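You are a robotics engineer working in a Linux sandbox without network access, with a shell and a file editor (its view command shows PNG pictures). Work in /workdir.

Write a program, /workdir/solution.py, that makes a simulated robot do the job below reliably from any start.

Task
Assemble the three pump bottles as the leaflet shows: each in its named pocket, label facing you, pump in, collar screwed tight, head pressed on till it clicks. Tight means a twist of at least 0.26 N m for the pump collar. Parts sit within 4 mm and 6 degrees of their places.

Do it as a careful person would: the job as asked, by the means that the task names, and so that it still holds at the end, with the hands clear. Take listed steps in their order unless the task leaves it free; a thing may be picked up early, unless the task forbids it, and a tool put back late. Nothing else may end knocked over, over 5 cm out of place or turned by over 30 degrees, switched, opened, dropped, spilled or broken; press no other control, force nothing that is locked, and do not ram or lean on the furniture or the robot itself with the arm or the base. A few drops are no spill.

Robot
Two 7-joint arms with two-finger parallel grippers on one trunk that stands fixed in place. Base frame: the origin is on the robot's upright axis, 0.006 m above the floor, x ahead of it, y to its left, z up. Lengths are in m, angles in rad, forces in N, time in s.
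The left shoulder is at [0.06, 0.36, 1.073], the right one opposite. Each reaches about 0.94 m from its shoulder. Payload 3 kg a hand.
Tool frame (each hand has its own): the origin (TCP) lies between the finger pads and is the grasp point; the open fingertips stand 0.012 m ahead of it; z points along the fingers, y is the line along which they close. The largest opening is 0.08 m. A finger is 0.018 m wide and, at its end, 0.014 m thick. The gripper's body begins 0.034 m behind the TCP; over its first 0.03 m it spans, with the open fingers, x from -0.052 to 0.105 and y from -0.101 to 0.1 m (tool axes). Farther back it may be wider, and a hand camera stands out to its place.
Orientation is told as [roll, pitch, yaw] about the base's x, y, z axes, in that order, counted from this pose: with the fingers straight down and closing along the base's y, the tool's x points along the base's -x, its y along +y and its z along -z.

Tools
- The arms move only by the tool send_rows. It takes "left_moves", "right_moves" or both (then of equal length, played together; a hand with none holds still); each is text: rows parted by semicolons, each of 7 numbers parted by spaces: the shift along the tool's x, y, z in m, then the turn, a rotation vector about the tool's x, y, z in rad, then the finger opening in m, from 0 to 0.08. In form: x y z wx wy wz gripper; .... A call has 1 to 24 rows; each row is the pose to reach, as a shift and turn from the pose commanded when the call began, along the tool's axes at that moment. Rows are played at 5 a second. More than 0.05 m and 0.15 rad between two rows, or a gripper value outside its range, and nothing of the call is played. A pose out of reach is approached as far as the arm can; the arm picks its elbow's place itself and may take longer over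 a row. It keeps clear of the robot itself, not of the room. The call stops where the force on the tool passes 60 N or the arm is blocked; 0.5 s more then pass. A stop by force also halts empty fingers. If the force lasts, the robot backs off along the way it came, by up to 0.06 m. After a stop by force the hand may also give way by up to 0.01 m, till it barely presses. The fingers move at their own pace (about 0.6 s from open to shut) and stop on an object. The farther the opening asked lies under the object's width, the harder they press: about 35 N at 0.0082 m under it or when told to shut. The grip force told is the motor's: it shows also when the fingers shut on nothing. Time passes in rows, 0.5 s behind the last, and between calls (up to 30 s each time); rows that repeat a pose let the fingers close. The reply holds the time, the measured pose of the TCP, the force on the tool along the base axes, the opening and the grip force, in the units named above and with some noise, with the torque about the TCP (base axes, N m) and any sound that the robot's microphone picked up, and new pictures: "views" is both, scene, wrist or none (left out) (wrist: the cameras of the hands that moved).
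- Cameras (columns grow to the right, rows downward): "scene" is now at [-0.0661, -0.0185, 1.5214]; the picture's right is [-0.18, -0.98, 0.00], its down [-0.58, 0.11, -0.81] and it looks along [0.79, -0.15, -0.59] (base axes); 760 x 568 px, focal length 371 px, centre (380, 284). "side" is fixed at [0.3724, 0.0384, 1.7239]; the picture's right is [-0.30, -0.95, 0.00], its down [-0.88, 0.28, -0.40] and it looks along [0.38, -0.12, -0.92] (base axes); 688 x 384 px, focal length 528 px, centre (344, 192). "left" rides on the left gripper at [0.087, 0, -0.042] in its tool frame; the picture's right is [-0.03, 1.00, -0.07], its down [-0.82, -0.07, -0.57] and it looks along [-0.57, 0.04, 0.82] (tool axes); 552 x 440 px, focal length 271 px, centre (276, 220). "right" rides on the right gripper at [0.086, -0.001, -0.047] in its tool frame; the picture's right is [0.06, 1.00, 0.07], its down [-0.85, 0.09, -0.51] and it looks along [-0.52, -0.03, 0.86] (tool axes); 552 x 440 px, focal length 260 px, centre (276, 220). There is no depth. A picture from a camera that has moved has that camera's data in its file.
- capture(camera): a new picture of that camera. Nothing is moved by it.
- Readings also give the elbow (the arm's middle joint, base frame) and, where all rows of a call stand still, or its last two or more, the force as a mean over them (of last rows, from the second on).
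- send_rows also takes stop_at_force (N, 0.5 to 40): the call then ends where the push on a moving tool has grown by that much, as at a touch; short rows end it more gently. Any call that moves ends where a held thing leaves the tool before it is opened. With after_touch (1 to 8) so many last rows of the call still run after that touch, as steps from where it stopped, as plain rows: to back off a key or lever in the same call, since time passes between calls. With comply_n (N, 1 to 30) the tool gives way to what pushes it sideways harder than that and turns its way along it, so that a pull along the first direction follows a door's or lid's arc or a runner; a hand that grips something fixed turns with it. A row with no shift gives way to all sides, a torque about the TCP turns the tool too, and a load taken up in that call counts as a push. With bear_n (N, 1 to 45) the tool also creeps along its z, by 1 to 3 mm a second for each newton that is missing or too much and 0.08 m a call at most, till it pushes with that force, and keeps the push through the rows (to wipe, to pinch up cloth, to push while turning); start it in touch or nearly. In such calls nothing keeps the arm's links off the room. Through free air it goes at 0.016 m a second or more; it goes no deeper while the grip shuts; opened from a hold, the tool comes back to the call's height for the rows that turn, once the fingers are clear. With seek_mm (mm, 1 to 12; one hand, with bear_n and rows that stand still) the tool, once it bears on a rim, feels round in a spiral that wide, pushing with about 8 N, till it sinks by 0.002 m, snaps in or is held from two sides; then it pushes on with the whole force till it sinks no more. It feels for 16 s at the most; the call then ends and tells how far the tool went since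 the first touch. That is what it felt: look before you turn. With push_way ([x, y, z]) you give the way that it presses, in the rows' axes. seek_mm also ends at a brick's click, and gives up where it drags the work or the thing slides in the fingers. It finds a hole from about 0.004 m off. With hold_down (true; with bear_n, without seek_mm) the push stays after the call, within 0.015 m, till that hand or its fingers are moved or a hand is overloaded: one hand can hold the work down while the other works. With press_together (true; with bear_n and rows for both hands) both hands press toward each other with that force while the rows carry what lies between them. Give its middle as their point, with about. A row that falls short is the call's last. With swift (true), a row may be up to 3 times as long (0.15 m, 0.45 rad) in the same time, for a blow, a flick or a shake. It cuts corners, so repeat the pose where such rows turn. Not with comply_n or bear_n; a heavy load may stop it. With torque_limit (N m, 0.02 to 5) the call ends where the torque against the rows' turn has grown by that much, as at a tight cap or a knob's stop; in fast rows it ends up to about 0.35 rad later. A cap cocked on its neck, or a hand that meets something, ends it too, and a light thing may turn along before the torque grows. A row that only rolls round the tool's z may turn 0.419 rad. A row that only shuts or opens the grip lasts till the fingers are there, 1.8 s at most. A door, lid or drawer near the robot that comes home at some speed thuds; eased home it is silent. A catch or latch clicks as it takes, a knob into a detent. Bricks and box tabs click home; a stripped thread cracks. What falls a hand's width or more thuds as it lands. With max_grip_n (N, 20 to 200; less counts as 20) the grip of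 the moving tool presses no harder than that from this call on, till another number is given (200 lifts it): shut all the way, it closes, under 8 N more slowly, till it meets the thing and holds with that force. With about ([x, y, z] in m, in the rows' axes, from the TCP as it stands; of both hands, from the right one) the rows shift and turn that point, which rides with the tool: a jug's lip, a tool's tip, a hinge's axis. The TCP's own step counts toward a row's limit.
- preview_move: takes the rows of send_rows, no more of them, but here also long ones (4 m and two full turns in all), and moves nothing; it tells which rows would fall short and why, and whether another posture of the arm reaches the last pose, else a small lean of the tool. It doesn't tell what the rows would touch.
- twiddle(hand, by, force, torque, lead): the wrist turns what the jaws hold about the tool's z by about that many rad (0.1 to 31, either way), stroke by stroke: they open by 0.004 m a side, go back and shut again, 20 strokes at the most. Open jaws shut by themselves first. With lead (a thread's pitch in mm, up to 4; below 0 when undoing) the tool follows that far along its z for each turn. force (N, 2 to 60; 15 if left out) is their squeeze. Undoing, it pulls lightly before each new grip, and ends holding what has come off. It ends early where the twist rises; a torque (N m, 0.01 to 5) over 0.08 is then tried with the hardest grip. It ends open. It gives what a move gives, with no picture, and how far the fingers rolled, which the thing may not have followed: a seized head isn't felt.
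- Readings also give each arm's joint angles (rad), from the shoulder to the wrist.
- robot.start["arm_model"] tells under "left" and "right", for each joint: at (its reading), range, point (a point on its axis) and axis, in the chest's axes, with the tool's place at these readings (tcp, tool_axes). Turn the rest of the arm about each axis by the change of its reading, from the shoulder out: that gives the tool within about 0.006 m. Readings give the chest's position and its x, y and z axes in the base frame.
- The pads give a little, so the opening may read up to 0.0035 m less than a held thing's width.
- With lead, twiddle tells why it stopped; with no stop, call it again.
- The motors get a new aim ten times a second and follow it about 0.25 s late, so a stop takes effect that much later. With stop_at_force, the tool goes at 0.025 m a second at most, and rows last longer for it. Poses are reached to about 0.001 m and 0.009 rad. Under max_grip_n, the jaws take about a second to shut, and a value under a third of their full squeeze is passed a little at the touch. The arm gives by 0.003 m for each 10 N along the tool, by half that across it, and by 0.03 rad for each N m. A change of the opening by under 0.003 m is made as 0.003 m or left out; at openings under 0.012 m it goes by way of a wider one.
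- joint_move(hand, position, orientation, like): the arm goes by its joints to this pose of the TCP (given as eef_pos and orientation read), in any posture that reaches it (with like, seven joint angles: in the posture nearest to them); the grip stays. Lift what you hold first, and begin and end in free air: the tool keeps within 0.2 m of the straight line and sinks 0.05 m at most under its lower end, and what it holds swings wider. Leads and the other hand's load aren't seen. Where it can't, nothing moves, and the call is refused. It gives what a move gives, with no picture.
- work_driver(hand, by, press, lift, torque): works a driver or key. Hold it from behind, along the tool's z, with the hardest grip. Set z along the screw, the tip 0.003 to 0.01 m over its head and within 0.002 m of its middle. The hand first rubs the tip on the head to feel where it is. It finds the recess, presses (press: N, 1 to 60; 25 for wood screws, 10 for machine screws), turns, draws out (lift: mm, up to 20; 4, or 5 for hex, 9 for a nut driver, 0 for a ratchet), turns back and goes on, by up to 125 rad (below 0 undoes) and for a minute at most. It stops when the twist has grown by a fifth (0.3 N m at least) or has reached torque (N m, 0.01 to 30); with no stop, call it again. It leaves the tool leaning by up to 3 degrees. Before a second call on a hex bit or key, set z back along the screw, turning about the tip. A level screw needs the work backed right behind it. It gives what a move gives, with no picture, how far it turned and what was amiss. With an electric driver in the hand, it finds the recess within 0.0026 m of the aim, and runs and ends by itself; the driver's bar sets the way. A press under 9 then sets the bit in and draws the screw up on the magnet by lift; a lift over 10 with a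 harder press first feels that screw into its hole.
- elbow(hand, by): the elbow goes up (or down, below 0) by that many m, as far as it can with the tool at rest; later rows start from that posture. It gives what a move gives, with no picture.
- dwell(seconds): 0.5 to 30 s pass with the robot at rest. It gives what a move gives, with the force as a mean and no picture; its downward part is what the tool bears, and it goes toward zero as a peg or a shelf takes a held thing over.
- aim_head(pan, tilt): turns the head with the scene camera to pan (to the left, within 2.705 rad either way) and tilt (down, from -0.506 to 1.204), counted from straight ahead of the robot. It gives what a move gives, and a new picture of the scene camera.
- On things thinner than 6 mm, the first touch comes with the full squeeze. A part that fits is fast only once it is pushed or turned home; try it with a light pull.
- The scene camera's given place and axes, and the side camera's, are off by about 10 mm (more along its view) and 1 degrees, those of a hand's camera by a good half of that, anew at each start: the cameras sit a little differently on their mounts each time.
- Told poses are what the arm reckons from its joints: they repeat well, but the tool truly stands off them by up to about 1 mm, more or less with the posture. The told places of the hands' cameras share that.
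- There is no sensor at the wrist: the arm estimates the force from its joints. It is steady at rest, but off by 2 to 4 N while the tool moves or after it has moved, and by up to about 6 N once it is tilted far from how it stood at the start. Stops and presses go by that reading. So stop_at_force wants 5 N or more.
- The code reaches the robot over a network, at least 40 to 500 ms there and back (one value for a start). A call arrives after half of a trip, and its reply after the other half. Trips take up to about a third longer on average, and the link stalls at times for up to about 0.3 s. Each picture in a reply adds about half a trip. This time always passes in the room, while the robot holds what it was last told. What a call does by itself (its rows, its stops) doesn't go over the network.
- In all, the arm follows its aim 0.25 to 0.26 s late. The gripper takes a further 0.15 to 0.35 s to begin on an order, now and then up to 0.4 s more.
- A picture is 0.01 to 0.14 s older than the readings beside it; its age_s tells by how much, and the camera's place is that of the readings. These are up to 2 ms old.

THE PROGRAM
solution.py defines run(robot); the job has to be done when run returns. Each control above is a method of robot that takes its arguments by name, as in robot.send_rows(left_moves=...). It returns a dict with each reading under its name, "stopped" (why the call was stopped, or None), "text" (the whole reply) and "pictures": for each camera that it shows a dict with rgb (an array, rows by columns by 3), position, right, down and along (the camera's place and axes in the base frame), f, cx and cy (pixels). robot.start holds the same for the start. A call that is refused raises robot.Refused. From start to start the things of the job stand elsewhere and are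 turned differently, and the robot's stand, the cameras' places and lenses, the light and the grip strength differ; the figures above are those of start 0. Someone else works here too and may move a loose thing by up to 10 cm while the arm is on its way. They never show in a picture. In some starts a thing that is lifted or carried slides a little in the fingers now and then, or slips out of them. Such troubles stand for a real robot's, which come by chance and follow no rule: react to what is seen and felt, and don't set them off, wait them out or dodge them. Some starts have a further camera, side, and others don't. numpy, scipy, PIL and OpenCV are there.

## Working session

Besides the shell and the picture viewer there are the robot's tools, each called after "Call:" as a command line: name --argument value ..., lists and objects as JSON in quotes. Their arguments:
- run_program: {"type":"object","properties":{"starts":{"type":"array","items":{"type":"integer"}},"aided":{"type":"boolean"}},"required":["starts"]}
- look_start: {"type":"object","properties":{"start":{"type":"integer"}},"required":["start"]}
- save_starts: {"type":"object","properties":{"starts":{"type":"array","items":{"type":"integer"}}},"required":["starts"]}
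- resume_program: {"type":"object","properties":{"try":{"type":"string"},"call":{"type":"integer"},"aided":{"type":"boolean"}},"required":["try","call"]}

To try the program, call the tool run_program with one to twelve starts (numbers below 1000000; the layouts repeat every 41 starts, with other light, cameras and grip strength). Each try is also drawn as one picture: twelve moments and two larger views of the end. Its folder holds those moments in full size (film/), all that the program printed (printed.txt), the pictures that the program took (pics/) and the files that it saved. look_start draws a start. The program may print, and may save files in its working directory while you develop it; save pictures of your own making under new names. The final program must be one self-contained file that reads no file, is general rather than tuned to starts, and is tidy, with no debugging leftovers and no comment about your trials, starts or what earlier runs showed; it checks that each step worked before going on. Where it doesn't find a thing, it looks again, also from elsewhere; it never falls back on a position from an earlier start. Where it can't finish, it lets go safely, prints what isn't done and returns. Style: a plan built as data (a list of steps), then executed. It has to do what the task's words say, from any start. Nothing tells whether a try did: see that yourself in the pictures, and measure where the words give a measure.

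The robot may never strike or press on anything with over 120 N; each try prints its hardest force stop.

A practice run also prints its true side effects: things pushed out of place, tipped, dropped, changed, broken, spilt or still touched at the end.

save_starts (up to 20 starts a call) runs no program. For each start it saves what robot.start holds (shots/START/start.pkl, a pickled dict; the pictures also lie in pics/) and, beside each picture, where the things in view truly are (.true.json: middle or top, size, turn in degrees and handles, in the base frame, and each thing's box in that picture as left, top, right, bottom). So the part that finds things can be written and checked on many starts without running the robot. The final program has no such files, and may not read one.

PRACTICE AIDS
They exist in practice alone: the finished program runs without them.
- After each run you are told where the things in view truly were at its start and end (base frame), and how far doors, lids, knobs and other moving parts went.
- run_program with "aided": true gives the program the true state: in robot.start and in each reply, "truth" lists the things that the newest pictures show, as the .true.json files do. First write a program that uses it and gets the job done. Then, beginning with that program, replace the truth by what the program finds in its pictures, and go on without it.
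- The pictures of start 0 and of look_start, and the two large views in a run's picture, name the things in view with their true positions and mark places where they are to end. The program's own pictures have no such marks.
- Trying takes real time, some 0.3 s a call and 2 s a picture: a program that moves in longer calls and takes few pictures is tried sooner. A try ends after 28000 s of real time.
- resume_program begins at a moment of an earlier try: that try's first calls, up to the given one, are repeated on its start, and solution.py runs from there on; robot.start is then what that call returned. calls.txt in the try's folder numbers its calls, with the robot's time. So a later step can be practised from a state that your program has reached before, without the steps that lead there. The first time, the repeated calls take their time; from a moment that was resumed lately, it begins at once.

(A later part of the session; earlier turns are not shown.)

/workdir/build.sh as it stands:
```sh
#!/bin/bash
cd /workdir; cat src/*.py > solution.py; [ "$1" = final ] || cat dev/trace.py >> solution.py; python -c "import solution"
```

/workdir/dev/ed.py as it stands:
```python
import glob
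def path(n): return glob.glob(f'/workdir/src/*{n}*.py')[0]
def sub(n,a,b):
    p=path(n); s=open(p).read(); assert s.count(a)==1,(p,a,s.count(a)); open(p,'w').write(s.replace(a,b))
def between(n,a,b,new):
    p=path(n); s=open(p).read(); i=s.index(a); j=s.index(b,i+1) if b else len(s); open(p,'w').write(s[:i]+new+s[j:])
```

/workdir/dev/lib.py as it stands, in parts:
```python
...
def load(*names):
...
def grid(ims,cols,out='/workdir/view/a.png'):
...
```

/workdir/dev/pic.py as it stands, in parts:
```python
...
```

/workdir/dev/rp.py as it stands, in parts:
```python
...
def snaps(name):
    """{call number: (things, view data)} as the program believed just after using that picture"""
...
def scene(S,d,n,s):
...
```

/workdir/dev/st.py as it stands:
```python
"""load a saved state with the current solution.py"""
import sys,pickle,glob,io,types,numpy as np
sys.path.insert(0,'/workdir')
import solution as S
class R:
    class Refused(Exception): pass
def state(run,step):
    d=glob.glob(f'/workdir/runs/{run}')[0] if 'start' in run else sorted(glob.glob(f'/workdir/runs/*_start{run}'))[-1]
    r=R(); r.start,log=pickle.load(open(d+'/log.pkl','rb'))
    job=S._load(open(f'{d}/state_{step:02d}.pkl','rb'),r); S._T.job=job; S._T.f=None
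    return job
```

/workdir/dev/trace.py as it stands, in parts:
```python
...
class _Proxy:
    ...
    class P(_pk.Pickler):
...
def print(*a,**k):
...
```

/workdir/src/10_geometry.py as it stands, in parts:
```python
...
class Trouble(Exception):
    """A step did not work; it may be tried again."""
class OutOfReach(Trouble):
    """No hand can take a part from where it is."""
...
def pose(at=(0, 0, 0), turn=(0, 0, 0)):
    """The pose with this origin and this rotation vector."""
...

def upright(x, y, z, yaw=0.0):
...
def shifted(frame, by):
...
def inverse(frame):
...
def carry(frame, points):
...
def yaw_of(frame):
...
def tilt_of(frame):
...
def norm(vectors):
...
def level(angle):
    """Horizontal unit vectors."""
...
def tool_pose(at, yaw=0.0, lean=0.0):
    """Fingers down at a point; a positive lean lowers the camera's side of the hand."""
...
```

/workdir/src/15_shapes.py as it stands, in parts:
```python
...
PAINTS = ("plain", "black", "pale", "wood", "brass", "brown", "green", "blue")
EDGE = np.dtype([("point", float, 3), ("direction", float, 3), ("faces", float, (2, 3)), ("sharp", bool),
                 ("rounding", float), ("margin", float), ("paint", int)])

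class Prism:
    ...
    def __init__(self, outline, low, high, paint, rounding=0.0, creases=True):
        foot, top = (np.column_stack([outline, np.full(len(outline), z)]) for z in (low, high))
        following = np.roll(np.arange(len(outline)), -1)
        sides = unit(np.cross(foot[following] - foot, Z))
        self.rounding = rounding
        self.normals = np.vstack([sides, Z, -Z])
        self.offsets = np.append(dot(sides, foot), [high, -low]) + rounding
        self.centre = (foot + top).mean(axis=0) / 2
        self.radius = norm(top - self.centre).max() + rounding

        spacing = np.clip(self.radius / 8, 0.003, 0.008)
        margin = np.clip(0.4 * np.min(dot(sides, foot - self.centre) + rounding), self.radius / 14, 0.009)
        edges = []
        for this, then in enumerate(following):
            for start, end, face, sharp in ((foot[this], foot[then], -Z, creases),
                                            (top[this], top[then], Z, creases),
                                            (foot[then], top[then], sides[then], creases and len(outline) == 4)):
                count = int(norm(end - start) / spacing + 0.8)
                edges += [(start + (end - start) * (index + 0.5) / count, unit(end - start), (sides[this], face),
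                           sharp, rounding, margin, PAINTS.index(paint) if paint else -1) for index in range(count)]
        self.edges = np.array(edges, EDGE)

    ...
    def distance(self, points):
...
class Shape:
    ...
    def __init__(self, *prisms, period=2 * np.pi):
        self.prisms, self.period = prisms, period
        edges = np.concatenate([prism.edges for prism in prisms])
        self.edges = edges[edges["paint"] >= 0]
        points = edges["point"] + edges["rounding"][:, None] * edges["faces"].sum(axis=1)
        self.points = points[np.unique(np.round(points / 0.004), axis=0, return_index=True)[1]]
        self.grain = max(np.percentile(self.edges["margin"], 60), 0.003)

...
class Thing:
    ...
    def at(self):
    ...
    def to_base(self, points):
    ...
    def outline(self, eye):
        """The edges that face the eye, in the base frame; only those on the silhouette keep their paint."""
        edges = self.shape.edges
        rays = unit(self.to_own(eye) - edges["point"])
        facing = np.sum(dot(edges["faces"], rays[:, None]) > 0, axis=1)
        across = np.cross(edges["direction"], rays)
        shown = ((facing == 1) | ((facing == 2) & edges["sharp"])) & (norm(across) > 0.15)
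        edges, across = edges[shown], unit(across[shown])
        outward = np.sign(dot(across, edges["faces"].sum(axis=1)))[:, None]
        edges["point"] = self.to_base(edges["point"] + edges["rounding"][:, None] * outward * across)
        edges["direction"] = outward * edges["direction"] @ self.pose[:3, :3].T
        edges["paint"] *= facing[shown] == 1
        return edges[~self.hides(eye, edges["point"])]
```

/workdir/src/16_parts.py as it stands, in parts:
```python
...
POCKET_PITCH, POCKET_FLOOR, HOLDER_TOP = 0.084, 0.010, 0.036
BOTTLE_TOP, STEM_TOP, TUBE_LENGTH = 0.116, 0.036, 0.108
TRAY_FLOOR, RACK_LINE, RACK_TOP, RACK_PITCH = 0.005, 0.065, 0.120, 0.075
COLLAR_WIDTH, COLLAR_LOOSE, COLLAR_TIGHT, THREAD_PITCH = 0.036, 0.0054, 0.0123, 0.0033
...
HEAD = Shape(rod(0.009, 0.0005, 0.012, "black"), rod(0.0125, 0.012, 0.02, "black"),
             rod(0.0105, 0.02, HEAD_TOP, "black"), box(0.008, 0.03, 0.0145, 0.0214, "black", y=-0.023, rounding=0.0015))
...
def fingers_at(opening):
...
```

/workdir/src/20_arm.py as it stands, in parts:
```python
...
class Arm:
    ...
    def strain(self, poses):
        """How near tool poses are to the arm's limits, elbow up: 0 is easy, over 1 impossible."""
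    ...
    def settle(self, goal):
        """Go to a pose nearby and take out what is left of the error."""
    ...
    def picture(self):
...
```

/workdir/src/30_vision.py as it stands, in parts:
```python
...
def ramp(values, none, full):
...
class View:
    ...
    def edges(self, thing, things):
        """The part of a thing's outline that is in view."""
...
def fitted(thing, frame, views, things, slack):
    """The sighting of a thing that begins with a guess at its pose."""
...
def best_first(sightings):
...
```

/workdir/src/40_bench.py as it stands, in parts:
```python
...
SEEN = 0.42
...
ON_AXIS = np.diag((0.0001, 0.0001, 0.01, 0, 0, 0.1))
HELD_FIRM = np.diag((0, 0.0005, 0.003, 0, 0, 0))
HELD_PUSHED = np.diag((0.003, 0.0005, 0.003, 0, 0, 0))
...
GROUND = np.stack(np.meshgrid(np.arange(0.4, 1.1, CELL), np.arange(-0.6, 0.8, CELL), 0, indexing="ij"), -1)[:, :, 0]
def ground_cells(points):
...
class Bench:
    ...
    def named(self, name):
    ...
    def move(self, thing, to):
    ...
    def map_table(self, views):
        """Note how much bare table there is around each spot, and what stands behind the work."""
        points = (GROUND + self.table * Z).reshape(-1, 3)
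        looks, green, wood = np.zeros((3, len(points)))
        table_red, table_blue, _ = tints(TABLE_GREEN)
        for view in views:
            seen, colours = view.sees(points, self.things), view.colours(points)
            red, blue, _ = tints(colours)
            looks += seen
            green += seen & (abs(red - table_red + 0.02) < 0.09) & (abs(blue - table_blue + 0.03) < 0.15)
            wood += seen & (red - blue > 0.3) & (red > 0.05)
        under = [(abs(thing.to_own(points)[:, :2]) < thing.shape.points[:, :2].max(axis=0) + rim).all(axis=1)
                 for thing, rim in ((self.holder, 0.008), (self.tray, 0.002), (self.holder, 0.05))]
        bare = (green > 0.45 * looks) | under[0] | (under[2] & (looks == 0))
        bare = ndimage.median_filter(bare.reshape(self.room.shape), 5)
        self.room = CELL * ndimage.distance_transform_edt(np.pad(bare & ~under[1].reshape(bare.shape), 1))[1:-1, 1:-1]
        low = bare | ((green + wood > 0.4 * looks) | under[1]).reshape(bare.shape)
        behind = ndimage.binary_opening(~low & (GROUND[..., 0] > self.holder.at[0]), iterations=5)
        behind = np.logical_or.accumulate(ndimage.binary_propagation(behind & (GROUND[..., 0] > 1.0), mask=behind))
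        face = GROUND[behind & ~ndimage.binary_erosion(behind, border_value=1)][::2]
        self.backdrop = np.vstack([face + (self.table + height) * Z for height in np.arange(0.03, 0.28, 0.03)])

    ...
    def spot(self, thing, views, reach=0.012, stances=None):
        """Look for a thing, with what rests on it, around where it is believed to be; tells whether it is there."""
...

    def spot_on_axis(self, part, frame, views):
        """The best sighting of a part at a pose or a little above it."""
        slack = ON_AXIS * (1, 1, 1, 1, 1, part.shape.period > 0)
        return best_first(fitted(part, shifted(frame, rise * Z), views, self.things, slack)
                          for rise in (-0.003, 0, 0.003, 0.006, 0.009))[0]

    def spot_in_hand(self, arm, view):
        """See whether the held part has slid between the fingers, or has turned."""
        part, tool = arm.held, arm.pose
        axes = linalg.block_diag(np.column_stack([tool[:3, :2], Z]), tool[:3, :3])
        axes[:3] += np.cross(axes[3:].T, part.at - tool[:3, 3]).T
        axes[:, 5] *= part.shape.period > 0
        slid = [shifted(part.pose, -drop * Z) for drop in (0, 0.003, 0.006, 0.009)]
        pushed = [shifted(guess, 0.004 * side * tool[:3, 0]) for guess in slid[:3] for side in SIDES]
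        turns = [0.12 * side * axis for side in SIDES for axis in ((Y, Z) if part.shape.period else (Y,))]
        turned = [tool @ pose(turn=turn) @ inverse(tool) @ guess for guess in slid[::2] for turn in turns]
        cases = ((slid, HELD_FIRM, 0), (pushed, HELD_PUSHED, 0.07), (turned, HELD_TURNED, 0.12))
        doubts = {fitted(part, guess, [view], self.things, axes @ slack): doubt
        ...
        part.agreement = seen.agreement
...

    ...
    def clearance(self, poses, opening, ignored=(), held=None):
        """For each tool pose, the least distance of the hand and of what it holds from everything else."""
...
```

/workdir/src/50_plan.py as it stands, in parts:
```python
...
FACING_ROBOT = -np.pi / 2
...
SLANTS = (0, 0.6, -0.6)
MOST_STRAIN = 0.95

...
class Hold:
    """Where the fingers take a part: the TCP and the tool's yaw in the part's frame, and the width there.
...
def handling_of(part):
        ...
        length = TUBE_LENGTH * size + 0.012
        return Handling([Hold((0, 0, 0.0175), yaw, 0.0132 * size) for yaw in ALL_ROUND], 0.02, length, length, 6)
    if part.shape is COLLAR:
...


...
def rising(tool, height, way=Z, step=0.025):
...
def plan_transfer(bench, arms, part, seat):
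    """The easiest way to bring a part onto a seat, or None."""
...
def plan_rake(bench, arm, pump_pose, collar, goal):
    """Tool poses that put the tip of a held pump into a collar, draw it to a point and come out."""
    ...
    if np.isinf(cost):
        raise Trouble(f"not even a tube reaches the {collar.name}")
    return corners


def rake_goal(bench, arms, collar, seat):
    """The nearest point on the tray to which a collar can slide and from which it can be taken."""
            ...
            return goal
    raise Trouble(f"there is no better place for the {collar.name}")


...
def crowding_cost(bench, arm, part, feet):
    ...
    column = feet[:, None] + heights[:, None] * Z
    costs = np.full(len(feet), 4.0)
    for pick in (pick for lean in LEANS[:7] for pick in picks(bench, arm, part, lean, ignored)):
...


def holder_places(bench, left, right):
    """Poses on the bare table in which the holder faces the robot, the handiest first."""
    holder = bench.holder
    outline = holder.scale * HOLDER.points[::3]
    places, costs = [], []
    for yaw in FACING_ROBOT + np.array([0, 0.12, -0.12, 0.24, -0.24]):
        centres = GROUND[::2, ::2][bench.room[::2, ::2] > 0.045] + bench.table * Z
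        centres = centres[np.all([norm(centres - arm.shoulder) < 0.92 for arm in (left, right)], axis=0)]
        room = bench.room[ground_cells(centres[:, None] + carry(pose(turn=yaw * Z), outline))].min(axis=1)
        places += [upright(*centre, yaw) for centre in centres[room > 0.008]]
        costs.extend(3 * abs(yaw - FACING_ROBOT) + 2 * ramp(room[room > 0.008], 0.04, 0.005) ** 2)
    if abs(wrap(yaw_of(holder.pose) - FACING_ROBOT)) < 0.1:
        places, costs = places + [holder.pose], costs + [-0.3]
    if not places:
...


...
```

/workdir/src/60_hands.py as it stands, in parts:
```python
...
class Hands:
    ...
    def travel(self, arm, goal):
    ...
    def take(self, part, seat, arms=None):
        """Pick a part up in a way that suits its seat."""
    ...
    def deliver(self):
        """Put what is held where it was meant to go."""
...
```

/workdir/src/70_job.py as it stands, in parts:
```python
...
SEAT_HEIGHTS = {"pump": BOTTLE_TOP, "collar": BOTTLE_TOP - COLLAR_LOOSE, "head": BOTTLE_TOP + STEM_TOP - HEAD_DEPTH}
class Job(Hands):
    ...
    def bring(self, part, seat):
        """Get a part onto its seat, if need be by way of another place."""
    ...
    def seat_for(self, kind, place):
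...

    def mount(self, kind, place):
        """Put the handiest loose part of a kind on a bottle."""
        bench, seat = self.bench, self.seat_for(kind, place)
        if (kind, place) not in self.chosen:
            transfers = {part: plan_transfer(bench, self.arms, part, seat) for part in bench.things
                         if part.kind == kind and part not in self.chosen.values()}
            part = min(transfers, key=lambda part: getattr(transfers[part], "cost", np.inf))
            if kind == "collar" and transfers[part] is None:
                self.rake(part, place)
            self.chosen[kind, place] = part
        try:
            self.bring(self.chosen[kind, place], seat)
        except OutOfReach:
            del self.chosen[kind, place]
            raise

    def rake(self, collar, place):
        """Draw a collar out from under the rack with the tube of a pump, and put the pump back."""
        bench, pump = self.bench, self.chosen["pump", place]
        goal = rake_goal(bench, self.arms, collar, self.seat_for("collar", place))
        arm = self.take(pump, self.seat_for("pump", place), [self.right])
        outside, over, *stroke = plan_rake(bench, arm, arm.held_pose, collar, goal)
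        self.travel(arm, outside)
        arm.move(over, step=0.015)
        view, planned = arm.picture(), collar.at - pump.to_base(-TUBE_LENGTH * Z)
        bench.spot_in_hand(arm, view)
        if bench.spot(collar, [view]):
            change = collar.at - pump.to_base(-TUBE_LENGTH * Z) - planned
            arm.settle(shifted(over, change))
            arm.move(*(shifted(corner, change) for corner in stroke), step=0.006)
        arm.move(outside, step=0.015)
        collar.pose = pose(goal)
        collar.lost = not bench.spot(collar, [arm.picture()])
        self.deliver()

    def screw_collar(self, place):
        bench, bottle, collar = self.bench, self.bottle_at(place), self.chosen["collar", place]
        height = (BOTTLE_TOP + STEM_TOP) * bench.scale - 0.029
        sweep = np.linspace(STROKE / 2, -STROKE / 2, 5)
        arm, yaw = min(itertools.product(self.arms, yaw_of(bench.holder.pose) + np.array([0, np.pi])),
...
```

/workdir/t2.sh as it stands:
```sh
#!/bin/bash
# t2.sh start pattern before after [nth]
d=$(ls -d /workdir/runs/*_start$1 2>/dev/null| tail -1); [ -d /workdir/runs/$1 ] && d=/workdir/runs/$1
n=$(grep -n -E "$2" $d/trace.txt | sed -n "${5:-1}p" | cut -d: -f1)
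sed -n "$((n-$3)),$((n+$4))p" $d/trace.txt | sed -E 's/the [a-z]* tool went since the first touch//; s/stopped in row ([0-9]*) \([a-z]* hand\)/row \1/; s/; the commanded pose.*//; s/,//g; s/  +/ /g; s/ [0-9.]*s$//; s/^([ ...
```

```bash
cd /workdir; ./t2.sh 211 'met something' 9 38 1 | grep -v "PIC\|l feel\|r feel"; cd dev; cat > c5.py <<'E'
from st import *
import cv2
from lib import grid
J=state('216',1); B=J.bench; P=S.holder_places(B,*J.arms); print(len(P),[p[:2,3].round(2) for p in P[:3]],B.holder.at,B.scale)
for l in S.LEANS:
  for a in J.arms:
    for h in S.handling_of(B.holder).holds:
        g=B.holder.pose@S.tool_pose(h.at,h.yaw,l); path=S.rising(g,.07); st=a.strain(np.array(path)).max(); gap=B.clearance(path,h.width+.02,(B.holder,)).min()
        if st<1.1: print(l,a.side,np.round(h.at,2),round(h.yaw,1),'%.2f %.0f'%(st,gap*1e3),end=' | ')
im=cv2.cvtColor(np.uint8(np.minimum(B.room*2500,255)),8); im[S.ground_cells(B.backdrop)]=(0,0,255)
for t in B.things: im[S.ground_cells(t.to_base(t.shape.points))]=(0,255,0)
grid([cv2.resize(im[::-1,::-1],None,fx=3,fy=3,interpolation=0)],1)
E
python c5.py
```

```text
 plan third collar left cost 4.3 lean .2 at [. . .017] way [. . 1.]
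189 r park.move [.5595 -.4203 1.1008] [.002 .0 .007] F [.3 1.0 .1] M -.12 w .0382 0
190 r park.fold [.4199 -.4201 1.1001] [.0 .0 -.003] F [.0 -.2 .6] M .02 w .0382 0
191 l travel.move [.6763 .0072 .8393] [-.002 -.2 -.176] F [.6 .0 .0] M .09 w .0445 0
 spot third collar True .49 moved [.3 .2 . ] .0 err [ . -.4 -.1] yaw 0 tilt 0/0
193 l take.move [.6773 .0075 .8402] [-.002 -.2 -.175] F [.0 .0 -.7] M .13 w .0445 0
194 l reach.feel [.6772 .0073 .8099] [-.002 -.202 -.176] F [.4 -.1 .3] M .02 w .0445 0 TOUCH
195 l reach.feel [.6772 .0068 .809] [.004 -.206 -.174] F [1.1 .5 -.1] M .17 w .0445 0 TOUCH
!! Trying to lay the left collar on: the fingers met something on their way to the third collar.
 plan third collar left cost 6.7 lean .2 at [. . .017] way [. . 1.]
197 l travel.move [.6778 .0078 .84] [.0 -.197 -.175] F [1.0 .7 -1.0] M .17 w .0445 0
 spot third collar True .47 moved [.4 . . ] .0 err [ .4 -.4 -.1] yaw 0 tilt 0/0
199 l take.move [.6778 .0079 .8401] [.0 -.197 -.166] F [1.0 .7 -.8] M .19 w .0445 0
200 l reach.feel [.6777 .0072 .8101] [.002 -.199 -.166] F [.0 .1 .0] M .15 w .0445 0 TOUCH
201 l reach.feel [.6777 .007 .8097] [-.002 -.208 -.164] F [-.6 .0 .5] M .27 w .0445 0 TOUCH
!! Trying to lay the left collar on: the fingers met something on their way to the third collar.
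 plan third collar left cost 8.9 lean .2 at [. . .017] way [. . 1.]
203 l travel.move [.6772 .0077 .8391] [.003 -.196 -.175] F [.4 -.1 .7] M .16 w .0445 0
 spot third collar True .47 moved [.3 .2 . ] .0 err [ .7 -.2 -.1] yaw 0 tilt 0/0
205 l take.move [.6772 .0079 .8393] [.003 -.196 -.175] F [.3 .3 .5] M .14 w .0445 0
206 l reach.feel [.6774 .0076 .8102] [.003 -.197 -.174] F [-1.0 2.2 1.0] M .17 w .0445 0 TOUCH
207 l reach.feel [.6782 .0076 .8097] [.0 -.204 -.173] F [-.2 .4 .7] M .18 w .0445 0 TOUCH
!! Trying to lay the left collar on: the fingers met something on their way to the third collar.
 plan third collar left cost 11.3 lean .2 at [. . .017] way [. . 1.]
209 l travel.move [.6781 .0081 .8394] [-.002 -.196 -.173] F [1.1 -.1 .2] M .1 w .0445 0
 spot third collar True .53 moved [.7 .3 . ] .0 err [ .5 -.8 -.1] yaw 0 tilt 0/0
211 l take.move [.678 .0082 .8396] [-.003 -.196 -.173] F [1.2 .2 -.2] M .1 w .0445 0
212 l reach.feel [.6784 .0081 .8102] [-.002 -.197 -.173] F [.8 -.5 .6] M .03 w .0445 0 TOUCH
213 l reach.feel [.6784 .008 .809] [.005 -.204 -.173] F [-.4 -.2 .5] M -.01 w .0445 0 TOUCH
!! Trying to lay the left collar on: the fingers met something on their way to the third collar.
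 plan third collar left cost 14.1 lean .2 at [. . .017] way [. . 1.]
215 l travel.move [.6785 .0078 .8392] [.002 -.194 -.171] F [-1.3 -.4 -.5] M .09 w .0445 0
 spot third collar True .51 moved [ .3 -. . ] .0 err [ .7 -.8 -.1] yaw 0 tilt 0/0
217 l take.move [.6785 .0079 .8395] [.002 -.196 -.173] F [-1.3 -.2 -.4] M .07 w .0445 0
218 l reach.feel [.6786 .0073 .8099] [.0 -.201 -.171] F [.2 1.1 1.1] M .14 w .0445 0 TOUCH
219 l reach.feel [.6786 .0073 .8095] [-.004 -.203 -.169] F [.6 1.3 -.9] M .2 w .0445 0 TOUCH
!! Trying to lay the left collar on: the fingers met something on their way to the third collar.
221 l back_off.feel [.6792 .0084 .949] [-.007 -.196 -.176] F [-.7 .1 -1.2] M -.02 w .0445 0
0 [] [0.8397 0.1361 0.7319] 1.062516811857643
0 left [0.04 0.   0.03] -1.6 0.92 21 | 0 left [0.04 0.   0.03] 1.6 0.20 21 | 0.1 left [ 0.   -0.04  0.03] 3.1 0.73 20 | 0.1 left [0.04 0.   0.03] -1.6 1.02 20 | 0.1 left [0.04 0.   0.03] 1.6 0.10 20 | -0.1 left [ 0.   -0.04  0.03] 0 0.73 20 | -0.1 left [0.04 0.   0.03] -1.6 0.82 20 | -0.1 left [0.04 0.   0.03] 1.6 0.32 20 | 0.2 left [ 0.   -0.04  0.03] 3.1 0.25 20 | 0.2 left [0.   0.04 0.03] 3.1 0.69 20 | 0.2 left [0.04 0.   0.03] 1.6 0.02 20 | -0.2 left [ 0.   -0.04  0.03] 0 0.29 20 | -0.2 left [0.   0.04 0.03] 0 0.69 20 | -0.2 left [0.04 0.   0.03] -1.6 0.71 20 | -0.2 left [0.04 0.   0.03] 1.6 0.47 20 | 0.3 left [ 0.   -0.04  0.03] 3.1 0.00 19 | 0.3 left [0.   0.04 0.03] 3.1 0.27 19 | 0.3 left [0.04 0.   0.03] 1.6 0.00 19 | -0.3 left [ 0.   -0.04  0.03] 0 0.26 19 | -0.3 left [0.   0.04 0.03] 0 0.27 19 | -0.3 left [0.04 0.   0.03] -1.6 0.60 19 | -0.3 left [0.04 0.   0.03] 1.6 0.63 19 | 0.4 left [ 0.   -0.04  0.03] 3.1 0.00 19 | 0.4 left [0.   0.04 0.03] 3.1 0.00 19 | 0.4 left [0.04 0.   0.03] 1.6 0.00 15 | -0.4 left [ 0.   -0.04  0.03]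 0 0.21 19 | -0.4 left [0.   0.04 0.03] 0 0.00 19 | -0.4 left [0.04 0.   0.03] -1.6 0.49 19 | -0.4 left [0.04 0.   0.03] 1.6 0.82 19 | 
```

View /workdir/view/a.png

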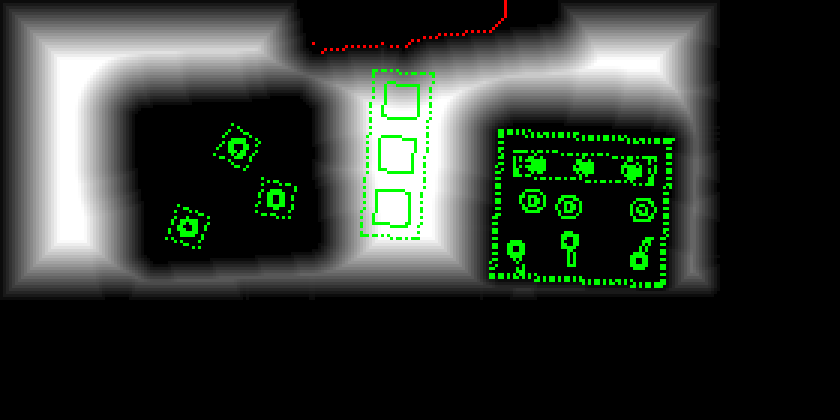

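```bash
cd /workdir/dev; cat > gap.py <<'E'
import json,glob,numpy as np
from lib import load
S=load()
def rect(t,n=60):
    a,b=t['size'][0]/2,t['size'][1]/2; s=np.linspace(-1,1,n); o=np.ones(n)
    P=np.vstack([np.c_[s*a,o*b],np.c_[s*a,-o*b],np.c_[o*a,s*b],np.c_[-o*a,s*b]]); return S.carry(S.upright(*t['centre'],np.radians(t['yaw'])),np.c_[P,0*P[:,0]])[:,:2]
o=[]
for n in list(range(40))+[41,42,43,44,82,83]:
    T={}
    for f in glob.glob(f'/workdir/shots/{n}/pics/*.true.json'):
        J=json.load(open(f)); J=J if isinstance(J,list) else J['things']
        for t in J: T[t['name']]=t
    if 'bottle tray' not in T or 'pump tray' not in T: o.append(f'{n}:?'); continue
    h=T['stone bottle holder']; g=S.cdist(rect(T['bottle tray']),rect(T['pump tray'])).min()
    o.append(f"{n}:k{h['size'][0]/.26:.2f} {1e3*(g-h['size'][0]):.0f}")
print(' | '.join(o)); print(T['bottle tray'],h)
E
python gap.py; cat > c1.py <<'E'
from st import *
job=state('211',8); B=job.bench
def rep(tool,w):
  for i,pr in enumerate((*S.HAND_BODY,*S.fingers_at(w))):
    best=min(((pr.distance(S.carry(S.inverse(tool),t.to_base(t.shape.points))),t) for t in B.things),key=lambda x:x[0].min())
    k=best[0].argmin(); p=best[1].to_base(best[1].shape.points)[k]
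    if best[0].min()<.025: print('  ',i,best[1].name,(best[0].min()*1e3).round(1),S.carry(S.inverse(tool),p),best[1].shape.points[k])
P=lambda p,o:S.pose(p,S.Rotation.from_euler('xyz',o).as_rotvec())@S.FINGERS_DOWN
rep(P([.6772,.0073,.8099],[-.002,-.202,-.176]),.0445)
E
python c1.py; python pic.py 211:192; grep -n "^19[45] " ../runs/029_start211/calls.txt | cut -c1-300; python - <<'E'
import pickle
st,log=pickle.load(open('/workdir/runs/029_start211/log.pkl','rb'))
print(log[193][1]['text'][:900])
E
```

```text
0:k0.93 22 | 1:? | 2:? | 3:k0.95 67 | 4:k1.05 37 | 5:k1.03 29 | 6:? | 7:? | 8:k1.03 111 | 9:k0.94 127 | 10:k0.93 167 | 11:? | 12:k1.03 28 | 13:? | 14:? | 15:k0.96 52 | 16:k1.00 50 | 17:k0.94 56 | 18:k0.93 -28 | 19:k0.95 42 | 20:? | 21:k0.97 77 | 22:k0.94 94 | 23:? | 24:k0.94 70 | 25:? | 26:k1.07 51 | 27:? | 28:k0.93 80 | 29:k0.94 70 | 30:? | 31:k0.93 18 | 32:k0.97 67 | 33:k1.03 52 | 34:k1.07 63 | 35:k1.00 -10 | 36:? | 37:k1.04 53 | 38:k0.93 91 | 39:k1.07 3 | 41:k0.93 22 | 42:? | 43:? | 44:? | 82:k0.93 22 | 83:?
   0 pump tray 12.8 [-0.0348  0.0366 -0.025 ] [-0.11    0.045   0.0958]
   1 pump tray 12.3 [-0.0416  0.0333 -0.0477] [-0.1061  0.045   0.12  ]
   2 pump tray 1.4 [-0.0534  0.0137 -0.0453] [-0.0825  0.045   0.12  ]
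   3 blue bottle 18.0 [ 0.0954  0.032  -0.0562] [ 0.026  -0.026   0.0903]
   4 blue bottle 18.0 [ 0.0954  0.032  -0.0562] [ 0.026  -0.026   0.0903]
   7 third head 19.5 [ 0.0279 -0.0239  0.0315] [ 0.004  -0.029   0.0214]
   9 pump tray 15.9 [-0.0249  0.0367  0.0237] [-0.11   0.045  0.045]
   10 pump tray 17.8 [-0.0277  0.0367  0.0098] [-0.11    0.045   0.0595]
194:194 372.2 s send_rows
195:195 373.4 s send_rows
clock: 372.2
left_eef_pos: [0.6772, 0.0073, 0.8099]
left_orientation: [-0.002, -0.202, -0.176]
left_ft_force: [0.4, -0.1, 0.3]
left_moment: [0.03, 0.04, 0.02]
left_width: 0.0445
left_finger_force: 0.0
left_joint angles: [0.206, 0.817, 0.353, 1.66, -0.585, 0.572, 0.73]
left_elbow: [0.3308, 0.2739, 1.2332]
right_eef_pos: [0.4201, -0.42, 1.1]
right_orientation: [0.0, 0.0, -0.002]
right_ft_force: [1.3, 0.4, 0.0]
right_moment: [-0.19, 0.28, -0.07]
right_width: 0.0382
right_finger_force: 0.1
right_joint angles: [-0.157, -0.595, -0.007, 2.566, -0.005, 1.169, -0.157]
right_elbow: [-0.0472, -0.344, 1.3811]
left joints allow a turn about the tool's z of: [4.538, -2.094]
chest position: [0.0, -0.0002, 1.073]
chest axes: [[1.0, 0.0, 0.0], [0.0, 1.0, 0.0], [0.0, 0.0, 1.0]]
head pan, tilt: [0.159, 0.625]
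stopped in row 8 (left hand): the force on the tool changed by as much as was asked; the commandedTraceback (most recent call last):
  File "/workdir/dev/gap.py", line 16, in <module>
    print(' | '.join(o)); print(T['bottle tray'],h)
                                ~^^^^^^^^^^^^^^^
KeyError: 'bottle tray'
```

View /workdir/view/a.png

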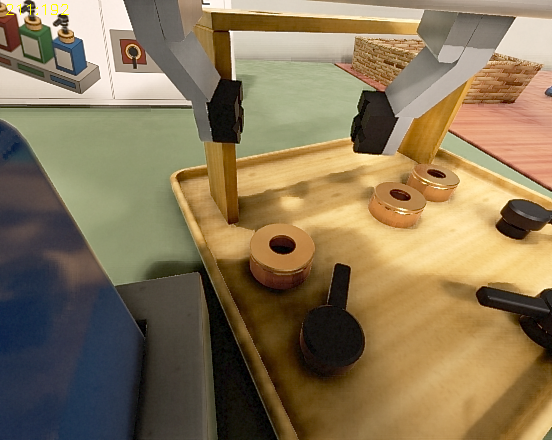

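```bash
cd /workdir/dev; cat > c6.py <<'E'
from st import *
o=[]
for d in sorted(glob.glob('/workdir/runs/02[379]_start*/state_01.pkl')):
    r=d.split('/')[3]; B=state(r,1).bench
    st,log=pickle.load(open(d.replace('state_01','log'),'rb'))
    T=next(t for n,x in log if n=='capture' for t in x.get('truth',[]) if t['name']=='bottle tray')
    own=S.carry(S.inverse(S.upright(*T['centre'],np.radians(T['yaw']))),S.GROUND)[...,:2]
    dist=(abs(own)-np.array(T['size'][:2])/2); corner=(dist>-.015).all(-1); dist=dist.max(-1)
    edge=(B.room>0)&(B.room<.008)&(dist<.03)&(S.GROUND[...,1]<T['centre'][1]-.05)&~corner
    o.append(r[9:]+' %s'%(np.percentile(dist[edge],[0,50,90])*1e3).round(0))
print(' | '.join(o))
E
python c6.py
```

```text
200 [ 0.  6. 12.] | 201 [-1.  6. 12.] | 202 [ 2.  7. 17.] | 203 [-1.  4. 21.] | 205 [ 1.  6. 17.] | 206 [ 1.  7. 11.] | 206 [ 0.  7. 11.] | 207 [-0.  6. 17.] | 210 [-0.  6. 22.] | 211 [ 1.  6. 14.] | 212 [-1.  5. 15.] | 213 [ 1.  5. 16.] | 207 [ 0.  6. 17.] | 211 [ 1.  6. 14.] | 214 [ 1.  6. 18.] | 215 [-1.  5. 20.] | 216 [-2.  5. 19.] | 217 [ 4.  7. 17.] | 218 [ 1.  5. 21.] | 219 [ 2.  8. 13.]
```

```bash
cd /workdir/dev; cat > e28.py <<'E'
from ed import *
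sub('50','''    for yaw in FACING_ROBOT + np.array([0, 0.12, -0.12, 0.24, -0.24]):
        centres = GROUND[::2, ::2][bench.room[::2, ::2] > 0.045] + bench.table * Z
''','''    for yaw in FACING_ROBOT + np.array([0, 0.06, -0.06, 0.12, -0.12, 0.24, -0.24, 0.5, -0.5, 0.8, -0.8]):
        if places and abs(yaw - FACING_ROBOT) > 0.3:
            break
        centres = GROUND[::2][bench.room[::2] > 0.045] + bench.table * Z
''')
sub('50','''centres[room > 0.008]]
        costs.extend(3 * abs(yaw - FACING_ROBOT) + 2 * ramp(room[room > 0.008], 0.04, 0.005) ** 2)''','''centres[room > 0]]
        costs.extend(3 * abs(yaw - FACING_ROBOT) + 0.025 / room[room > 0])''')
sub('50','costs + [-0.3]','costs + [0.3]')
sub('40','(self.tray, 0.002)','(self.tray, 0.004)')
sub('50','costs = np.full(len(feet), 4.0)','costs = np.full(len(feet), 5.0)')
sub('15','''("rounding", float), ("margin", float), ("paint", int)])''','''("rounding", float), ("margin", float), ("paint", int), ("length", float)])''')
sub('15','''                           sharp, rounding, margin, PAINTS.index(paint) if paint else -1) for index in range(count)]''',
'''                           sharp, rounding, margin, PAINTS.index(paint) if paint else -1, norm(end - start) / count)
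                          for index in range(count)]''')
sub('15','''        self.points = points[np.unique(np.round(points / 0.004), axis=0, return_index=True)[1]]''',
'''        points = np.vstack([points + share * edges["length"][:, None] * edges["direction"] for share in (-0.5, 0, 0.5)])
        self.points = points[np.unique(np.round(points / 0.004), axis=0, return_index=True)[1]]'''.replace('(-0.5, 0, 0.5)','(-0.5, 0.5, -0.17, 0.17)').replace('0.004','0.0025').replace('["direction"] for','["direction"]\n                            for'))
between('70','    def mount(','    def screw_collar','''    def mount(self, kind, place):
        """Put the handiest loose part of a kind on a bottle."""
        bench, seat = self.bench, self.seat_for(kind, place)
        part = self.chosen.get((kind, place))
        if part is None or not (part.lost or part.rests_on is seat.support):
            self.chosen[kind, place] = None
            costs = {part: getattr(plan_transfer(bench, self.arms, part, seat), "cost", np.inf)
                     for part in bench.things if part.kind == kind and part not in self.chosen.values()}
            part = self.chosen[kind, place] = min(costs, key=costs.get)
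            if kind == "collar" and costs[part] > AWKWARD:
                with contextlib.suppress(OutOfReach):
                    self.rake(part, place)
                self.deliver()
        self.bring(part, seat)

    def rake(self, collar, place):
        """Draw a collar away from the rack with the tube of a pump."""
        bench, pump = self.bench, self.chosen["pump", place]
        goal = rake_goal(bench, self.arms, collar, self.seat_for("collar", place))
        plan_rake(bench, self.right, inverse(tool_pose(PUMP_GRIP * Z)), collar, goal)
        arm = self.take(pump, self.seat_for("pump", place), [self.right])
        outside, over, *stroke = plan_rake(bench, arm, arm.held_pose, collar, goal)
        self.travel(arm, outside)
        arm.move(over, step=0.015)
        view, planned = arm.picture(), collar.at - pump.to_base(-TUBE_LENGTH * Z)
        bench.spot_in_hand(arm, view)
        if bench.spot(collar, [view]):
            change = collar.at - pump.to_base(-TUBE_LENGTH * Z) - planned
            arm.settle(shifted(over, change))
            arm.move(*(shifted(corner, change) for corner in stroke), step=0.006)
        arm.move(outside, step=0.015)
        collar.pose, collar.failed_grips = pose(goal), ()
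        collar.lost = not bench.spot(collar, [arm.picture()])

''')
sub('50','Hold((0, 0, 0.0175), yaw','Hold((0, 0, PUMP_GRIP), yaw')
sub('16','BOTTLE_TOP, STEM_TOP, TUBE_LENGTH = 0.116, 0.036, 0.108','BOTTLE_TOP, STEM_TOP, PUMP_GRIP, TUBE_LENGTH = 0.116, 0.036, 0.0175, 0.108')
sub('50','MOST_STRAIN = 0.95','MOST_STRAIN, AWKWARD = 0.95, 6.0')
sub('50','raise Trouble(f"not even a tube','raise OutOfReach(f"not even a tube')
sub('50','raise Trouble(f"there is no better','raise OutOfReach(f"there is no better')
sub('50','HOLDER.points[::3]','HOLDER.points[::5]')
E
python e28.py; cd ..; ./build.sh; cd dev;  cat > c3.py <<'E'
from st import *
import time
from multiprocessing import Pool
def one(r):
    o=[]; t0=time.time()
    try:
      J=state(r,8); B=J.bench
      for p in sorted(B.things,key=lambda p:p.kind):
        if p.kind in('collar','head'):
            t=S.plan_transfer(B,J.arms,p,J.seat_for(p.kind,0))
            o.append('none' if not t else '%.1f/%.0f'%(t.cost,1e3*B.clearance(t.path,t.opening,(p,)).min()))
      o.append(B.holder.at[:2].round(3))
    except FileNotFoundError: pass
    t1=time.time(); J=state(r,1); P=S.holder_places(J.bench,*J.arms); return (r,*o,len(P),P[0][:2,3].round(3),round(np.degrees(S.yaw_of(P[0]))),'%.1f %.1f'%(t1-t0,time.time()-t1))
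with Pool(2) as P:
    for o in P.imap(one,sys.argv[1:]): print(*o)
E
python c3.py 216 211 206 210 212 213 214 215 217 218 219 203
```

```text
216 48 [0.67 0.12] -87 0.0 9.9
211 4.7/2 6.7/0 6.5/0 0.3/14 4.6/2 1.5/3 [0.591 0.167] 1388 [0.6   0.185] -90 8.9 5.4
206 0.8/7 2.0/4 0.2/7 0.1/8 4.6/2 0.0/14 [0.641 0.033] 3767 [0.65 0.04] -90 3.9 10.0
210 1.4/7 5.5/2 1.2/8 3.1/2 0.6/7 2.8/3 [ 0.682 -0.008] 451 [ 0.68 -0.01] -90 8.5 8.7multiprocessing.pool.RemoteTraceback: 
"""
Traceback (most recent call last):
  File "/workdir/dev/c3.py", line 14, in one
    t1=time.time(); J=state(r,1); P=S.holder_places(J.bench,*J.arms); return (r,*o,len(P),P[0][:2,3].round(3),round(np.degrees(S.yaw_of(P[0]))),'%.1f %.1f'%(t1-t0,time.time()-t1))
                      ~~~~~^^^^^
  File "/workdir/dev/st.py", line 10, in state
    job=S._load(open(f'{d}/state_{step:02d}.pkl','rb'),r); S._T.job=job; S._T.f=None
                ~~~~^^^^^^^^^^^^^^^^^^^^^^^^^^^^^^^^^^
FileNotFoundError: [Errno 2] No such file or directory: '/workdir/runs/028_start212/state_01.pkl'
"""

The above exception was the direct cause of the following exception:

Traceback (most recent call last):
  File "/workdir/dev/c3.py", line 16, in <module>
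    for o in P.imap(one,sys.argv[1:]): print(*o)
             ~~~~~~^^^^^^^^^^^^^^^^^^
FileNotFoundError: [Errno 2] No such file or directory: '/workdir/runs/028_start212/state_01.pkl'
```

```bash
cd /workdir; rm -rf runs/028_start212; ./t2.sh 207 'does not sit' 32 8 1 | grep -v "PIC\|let_go\.[mf]\|spot holder"; echo; ./t2.sh 215 'does not sit' 32 8 1 | grep -v "PIC\|let_go\.[mf]\|spot holder"; echo; ./t2.sh 218 'was stopped on' 16 14 1 | grep -v "PIC"
```

```text
458 r take.move [.6791 -.2466 .8391] [.007 .002 1.246] F [-.4 -.7 -.3] M -.17 w .0319 0
459 r reach.feel [.6798 -.2461 .7686] [.0 .0 1.246] F [-1.3 -.7 1.4] M -.12 w .0319 0
460 r take.grip [.6796 -.2462 .7689] [.0 .0 1.255] F [-1.2 -1.0 1.6] M -.09 w .022 65
461 r take.move [.6793 -.2454 .84] [.002 .0 1.244] F [-1.1 -.5 -.1] M -.12 w .022 65
462 r travel.move [.6427 -.1142 .9239] [.003 .004 3.112] F [-1.0 -.5 1.5] M -.08 w .022 66
 inhand second head .20 [. . .] [. . .] err [-.5 .2 .4] yaw -0 tilt 0/0
 spot blue bottle True .70 moved [-.3 -.2 . ] .0 err [-1. .1 .2] yaw -0 tilt 0/0
464 r settle.move [.6425 -.1154 .924] [.003 .002 3.112] F [-1.3 -.8 .9] M -.08 w .022 65
465 r feel_for_stem.move [.6421 -.1192 .9229] [.004 .002 3.11] F [-1.3 -.2 -.3] M -.13 w .022 65
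466 r feel_for_stem.feel [.6423 -.1191 .9166] [.003 .002 3.112] F [-.3 -.4 .2] M -.02 w .022 65 TOUCH
467 r feel_for_stem.move [.6423 -.1154 .9189] [-.002 -.004 3.105] F [-.2 -.5 .4] M -.11 w .022 65
468 r feel_for_stem.feel [.6426 -.1153 .9145] [-.002 -.004 3.105] F [-.8 -.5 .5] M -.03 w .022 65 TOUCH
469 r shove.feel [.6443 -.1155 .9071] [-.004 .016 3.101] F [-1.5 -.8 -.6] M -.04 w .022 65 heard: snap TOUCH
470 r let_go.release [.6443 -.1154 .9071] [-.002 .015 3.103] F [-1.1 -.4 -.8] M -.04 w .0478 0
 axis second head .00 [ . -.2 1.3] -.1 err [-.3 .5 1.4] yaw 1 tilt 0/0
 axis second head .00 [ . -.2 1.1] -.1 err [-.3 .6 1.2] yaw 1 tilt 0/0
 axis second head .00 [ . -.2 1.2] -.1 err [-.4 .4 1.3] yaw 1 tilt 0/0
!! Trying to put the right head on: the second head does not sit in its place.
481 r feel [.6447 -.1162 .9956] [-.009 .016 3.098] F [-1.0 -1.1 -.1] M -.07 w .0478 0
482 r travel.move [.5617 -.159 1.0498] [.004 -.08 .462] F [-1.0 -1.0 -.3] M -.03 w .08 0
484 r travel.move [.5621 -.0696 1.0506] [-.004 -.076 -.537] F [-.8 -1.3 .7] M -.05 w .08 0
 axis second head .64 [ . -.2 .3] .6 err [. .1 .4] yaw 2 tilt 0/0
== STEP 21 press the right head home after call 485

447 r take.move [.6817 -.2632 .826] [.0 -.099 -.927] F [1.5 -.4 .2] M .02 w .0321 0
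448 r reach.feel [.704 -.2911 .7658] [.0 -.099 -.925] F [1.2 -.3 .1] M -.02 w .0321 0
449 r take.grip [.7038 -.2911 .7655] [.0 -.099 -.925] F [1.2 -.4 .0] M -.01 w .0219 36
450 r take.move [.6823 -.2623 .826] [-.002 -.099 -.925] F [.2 .5 .1] M -.04 w .0219 36
451 r travel.move [.6601 .0209 .9193] [-.002 -.098 .464] F [-.5 1.2 1.1] M -.06 w .0219 36
 inhand third head .46 [-.1 .6 -.6] [-. . .] err [.1 .4 1.9] yaw -0 tilt 0/0
 spot green bottle True .82 moved [ .4 -.1 . ] .0 err [1.4 1.2 .8] yaw 1 tilt 0/0
453 r settle.move [.6603 .0196 .9192] [-.002 -.098 .471] F [.0 .5 -.7] M -.03 w .0219 36
454 r feel_for_stem.move [.6592 .0249 .9171] [-.003 -.098 .48] F [.8 -.9 -1.4] M -.03 w .0219 36
455 r feel_for_stem.feel [.6591 .0251 .9115] [-.002 -.098 .48] F [.3 .0 -.2] M -.06 w .0219 35 TOUCH
456 r feel_for_stem.move [.6602 .0196 .9144] [.007 -.101 .471] F [.3 1.1 -.2] M -.02 w .0219 36
457 r feel_for_stem.feel [.6609 .0197 .9111] [.005 -.101 .471] F [1.1 .6 1.4] M .04 w .0219 36 TOUCH
458 r shove.feel [.6634 .0214 .9045] [.003 -.129 .471] F [-.6 -.3 4.9] M .09 w .0219 36 TOUCH
459 r let_go.release [.6632 .0215 .9044] [.003 -.127 .471] F [.3 -.2 .1] M .09 w .0481 0
 axis third head .26 [ . -. .] -3.2 err [-2. .7 -7.2] yaw -2 tilt 0/16
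 axis third head .30 [ . -. 7.6] -4.8 err [-2.1 1. .4] yaw -3 tilt 0/16
 axis third head .29 [-. . 8.] -3.9 err [-2.3 1.1 .8] yaw -2 tilt 0/16
!! Trying to put the middle head on: the third head does not sit in its place.
470 r feel [.6632 .0207 .9922] [.003 -.127 .472] F [.8 -.2 -.4] M .14 w .0481 0
471 r travel.move [.5705 -.0364 1.0647] [.0 -.21 .471] F [1.3 1.5 -1.1] M .06 w .0799 0
473 r travel.move [.5868 .0512 1.0813] [.002 -.061 -.532] F [1.1 1.2 1.0] M .08 w .0799 0
 axis third head .46 [.1 .1 7.3] -2.0 err [-1.6 .4 .1] yaw -0 tilt 0/16
== STEP 18 press the middle head home after call 474

442 r tighten [.616 .018 .8668] [-.005 -.009 .949] F [-6.1 -6.1 40.8] M -.06 w .0358 51
443 r tighten [.6159 .0181 .8667] [-.009 -.009 .85] F [-7.8 -7.6 39.1] M .03 w .0358 51
444 r tighten [.6161 .018 .8667] [-.005 -.009 .749] F [-6.9 -6.4 39.3] M .1 w .0358 51
445 r tighten [.6162 .0181 .8666] [-.005 -.007 .649] F [-6.7 -6.6 38.4] M .07 w .0358 51
446 r tighten [.6162 .0181 .8665] [-.005 -.01 .544] F [-7.3 -6.6 40.2] M .14 w .0358 51
447 r tighten [.6163 .0178 .8665] [-.002 -.012 .445] F [-6.4 -7.5 39.7] M .1 w .0358 51
448 r tighten [.6166 .0179 .8661] [-.004 -.01 .344] F [-6.8 -6.7 38.4] M .11 w .0358 50
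449 r tighten [.614 .0173 .8666] [-.002 -.002 .361] F [3.6 -.4 2.8] M -.17 w .0358 51
450 r release [.6131 .0169 .8656] [.0 .007 .361] F [.1 -1.5 -1.2] M .17 w .0619 0
451 r roll_to [.614 .0174 .8692] [.004 -.003 2.742] F [-.3 .4 -.1] M -.1 w .0619 0
452 r grip [.614 .0174 .8691] [.004 -.003 2.74] F [-.3 .2 -.1] M -.11 w .035 51
453 r tighten [.6147 .0177 .8685] [.004 .0 2.741] F [-3.5 -1.9 19.3] M -.1 w .035 51
454 r tighten [.6156 .0178 .8686] [.005 .005 2.641] F [-5.4 -5.2 27.2] M .13 w .035 51
455 r tighten [.6158 .0178 .8669] [.002 .005 2.541] F [-3.4 -4.5 23.6] M .14 w .0354 50
456 r tighten [.6163 .0177 .8668] [.003 .003 2.541] F [-1.6 .0 1.8] M -.01 w .035 51 row 1: the force on the tool passed its limit at 60 N (the readings are from after the
457 r tighten [.6166 .0176 .8671] [.005 .003 2.541] F [-2.1 -.9 3.6] M -.05 w .035 51 row 3: the force on the tool passed its limit at 60 N (the readings are from after the
!! Trying to screw the right collar tight: the hand was stopped on the collar.
458 r release [.6166 .0176 .867] [.005 .003 2.541] F [.0 .3 1.0] M -.03 w .061 0
459 r feel [.6164 .0181 .9366] [.005 .003 2.541] F [-1.4 1.0 -.5] M .01 w .061 0
460 r travel.move [.6142 .0173 .9235] [-.002 .0 2.745] F [-.4 .2 1.1] M .04 w .0461 0
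 spot holder True .69 moved [.1 1.7 . ] .2 err [-.5 2. .4] yaw -0 tilt 0/0
 spot blue bottle True .59 moved [ 3.9 -1.9 . ] .0 err [ 3.3 -.8 -.1] yaw -0 tilt 0/0
462 r settle.move [.6182 .0176 .9182] [-.002 -.001 2.744] F [-.2 -.8 1.4] M .02 w .0461 0
463 r settle.move [.6183 .0175 .9185] [-.002 .0 2.744] F [-.1 -1.1 1.3] M .01 w .0461 0
464 r reach.feel [.6186 .0165 .8688] [.003 .004 2.737] F [-.6 -.7 1.0] M -.14 w .0461 0
465 r grip [.6186 .0165 .8689] [.002 .004 2.737] F [-.7 -.6 .7] M -.16 w .0358 51
466 r tighten [.6191 .0167 .8685] [.002 .004 2.737] F [-5.0 -4.0 21.7] M -.07 w .0358 51
467 r tighten [.6189 .0162 .8684] [.0 .005 2.639] F [-5.5 -7.6 27.3] M .09 w .0358 51
468 r tighten [.619 .0161 .8684] [.002 .009 2.552] F [-9.6 -10.7 34.3] M .33 w .0358 51
469 r tighten [.6192 .0161 .8685] [.002 .012 2.52] F [-12.0 -11.9 35.6] M .41 w .0358 51
```

```bash
cd /workdir/dev; cat > e29.py <<'E'
from ed import *
between('40','    def spot_on_axis','    def spot_in_hand','''    def spot_on_axis(self, part, frame, views):
        """The best sighting of a part at a pose or a little above it; a head may also sit cocked."""
        slack = ON_AXIS * (1, 1, 1, 1, 1, part.shape.period > 0)
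        sightings = best_first(fitted(part, shifted(frame, rise * Z), views, self.things, slack)
                               for rise in (-0.003, 0, 0.003, 0.006, 0.009))
        if part.shape is HEAD and sightings[0].agreement < SEEN:
            sightings = best_first(fitted(part, frame @ pose(0.007 * Z, 0.25 * level(way)), views, self.things, COCKED)
                                   for way in np.arange(6) * np.pi / 3)
        return sightings[0]

''')
sub('40','HELD_FIRM =','COCKED = np.diag((0.0005, 0.0005, 0.001, 0.1, 0.1, 0.1))\nHELD_FIRM =')
sub('70','''        sweep = np.linspace(''','''        sunk = min(COLLAR_LOOSE + THREAD_PITCH * self.turned[place] / (2 * np.pi), COLLAR_TIGHT)
        collar.pose = bottle.pose @ pose(bench.scale * (BOTTLE_TOP - sunk) * Z)
        sweep = np.linspace(''')
E
python e29.py; cd ..; ./build.sh; cd dev; cat > c7.py <<'E'
from rp import *
S=load(); d,sn=snaps('215')
for ns in((461,),(465,),(469,),(472,474)):
    B,v=scene(S,d,ns[-1],sn[ns[-1]]); V=[scene(S,d,n,sn[n])[1] for n in ns]; h=B.named('third head')
    for b in('green','blue'):
        f=B.named(b+' bottle').pose@S.pose(B.scale*S.SEAT_HEIGHTS['head']*S.Z)
        s=B.spot_on_axis(h,f,V); print(ns,b,round(s.agreement,2),(s.at-f[:3,3])*1e3,np.degrees(S.tilt_of(s.pose)).round())
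E
python c7.py
```

```text
(461,) green 0.62 [-0.7925 -0.8163  6.6698] 14.0
(461,) blue 0.0 [0. 0. 7.] 14.0
(465,) green 0.61 [-0.7099 -0.5852  6.5393] 14.0
(465,) blue 0.0 [0. 0. 7.] 14.0
(469,) green 0.63 [-0.6047 -0.6539  6.665 ] 14.0
(469,) blue 0.0 [0. 0. 7.] 14.0
(472, 474) green 0.46 [0.0661 0.1395 7.2778] 0.0
(472, 474) blue 0.0 [ 0.159  -0.125   7.0952] 20.0
```

Call:
run_program --starts '[211,216,220,221,222,223,224,225]' --aided true

```text
start 211: the simulator could not run this start; take another

start 216: the simulator could not run this start; take another

start 220: the simulator could not run this start; take another

start 221: the simulator could not run this start; take another

start 222: the simulator could not run this start; take another

start 223: the simulator could not run this start; take another

start 224: the simulator could not run this start; take another

start 225: the simulator could not run this start; take another
```

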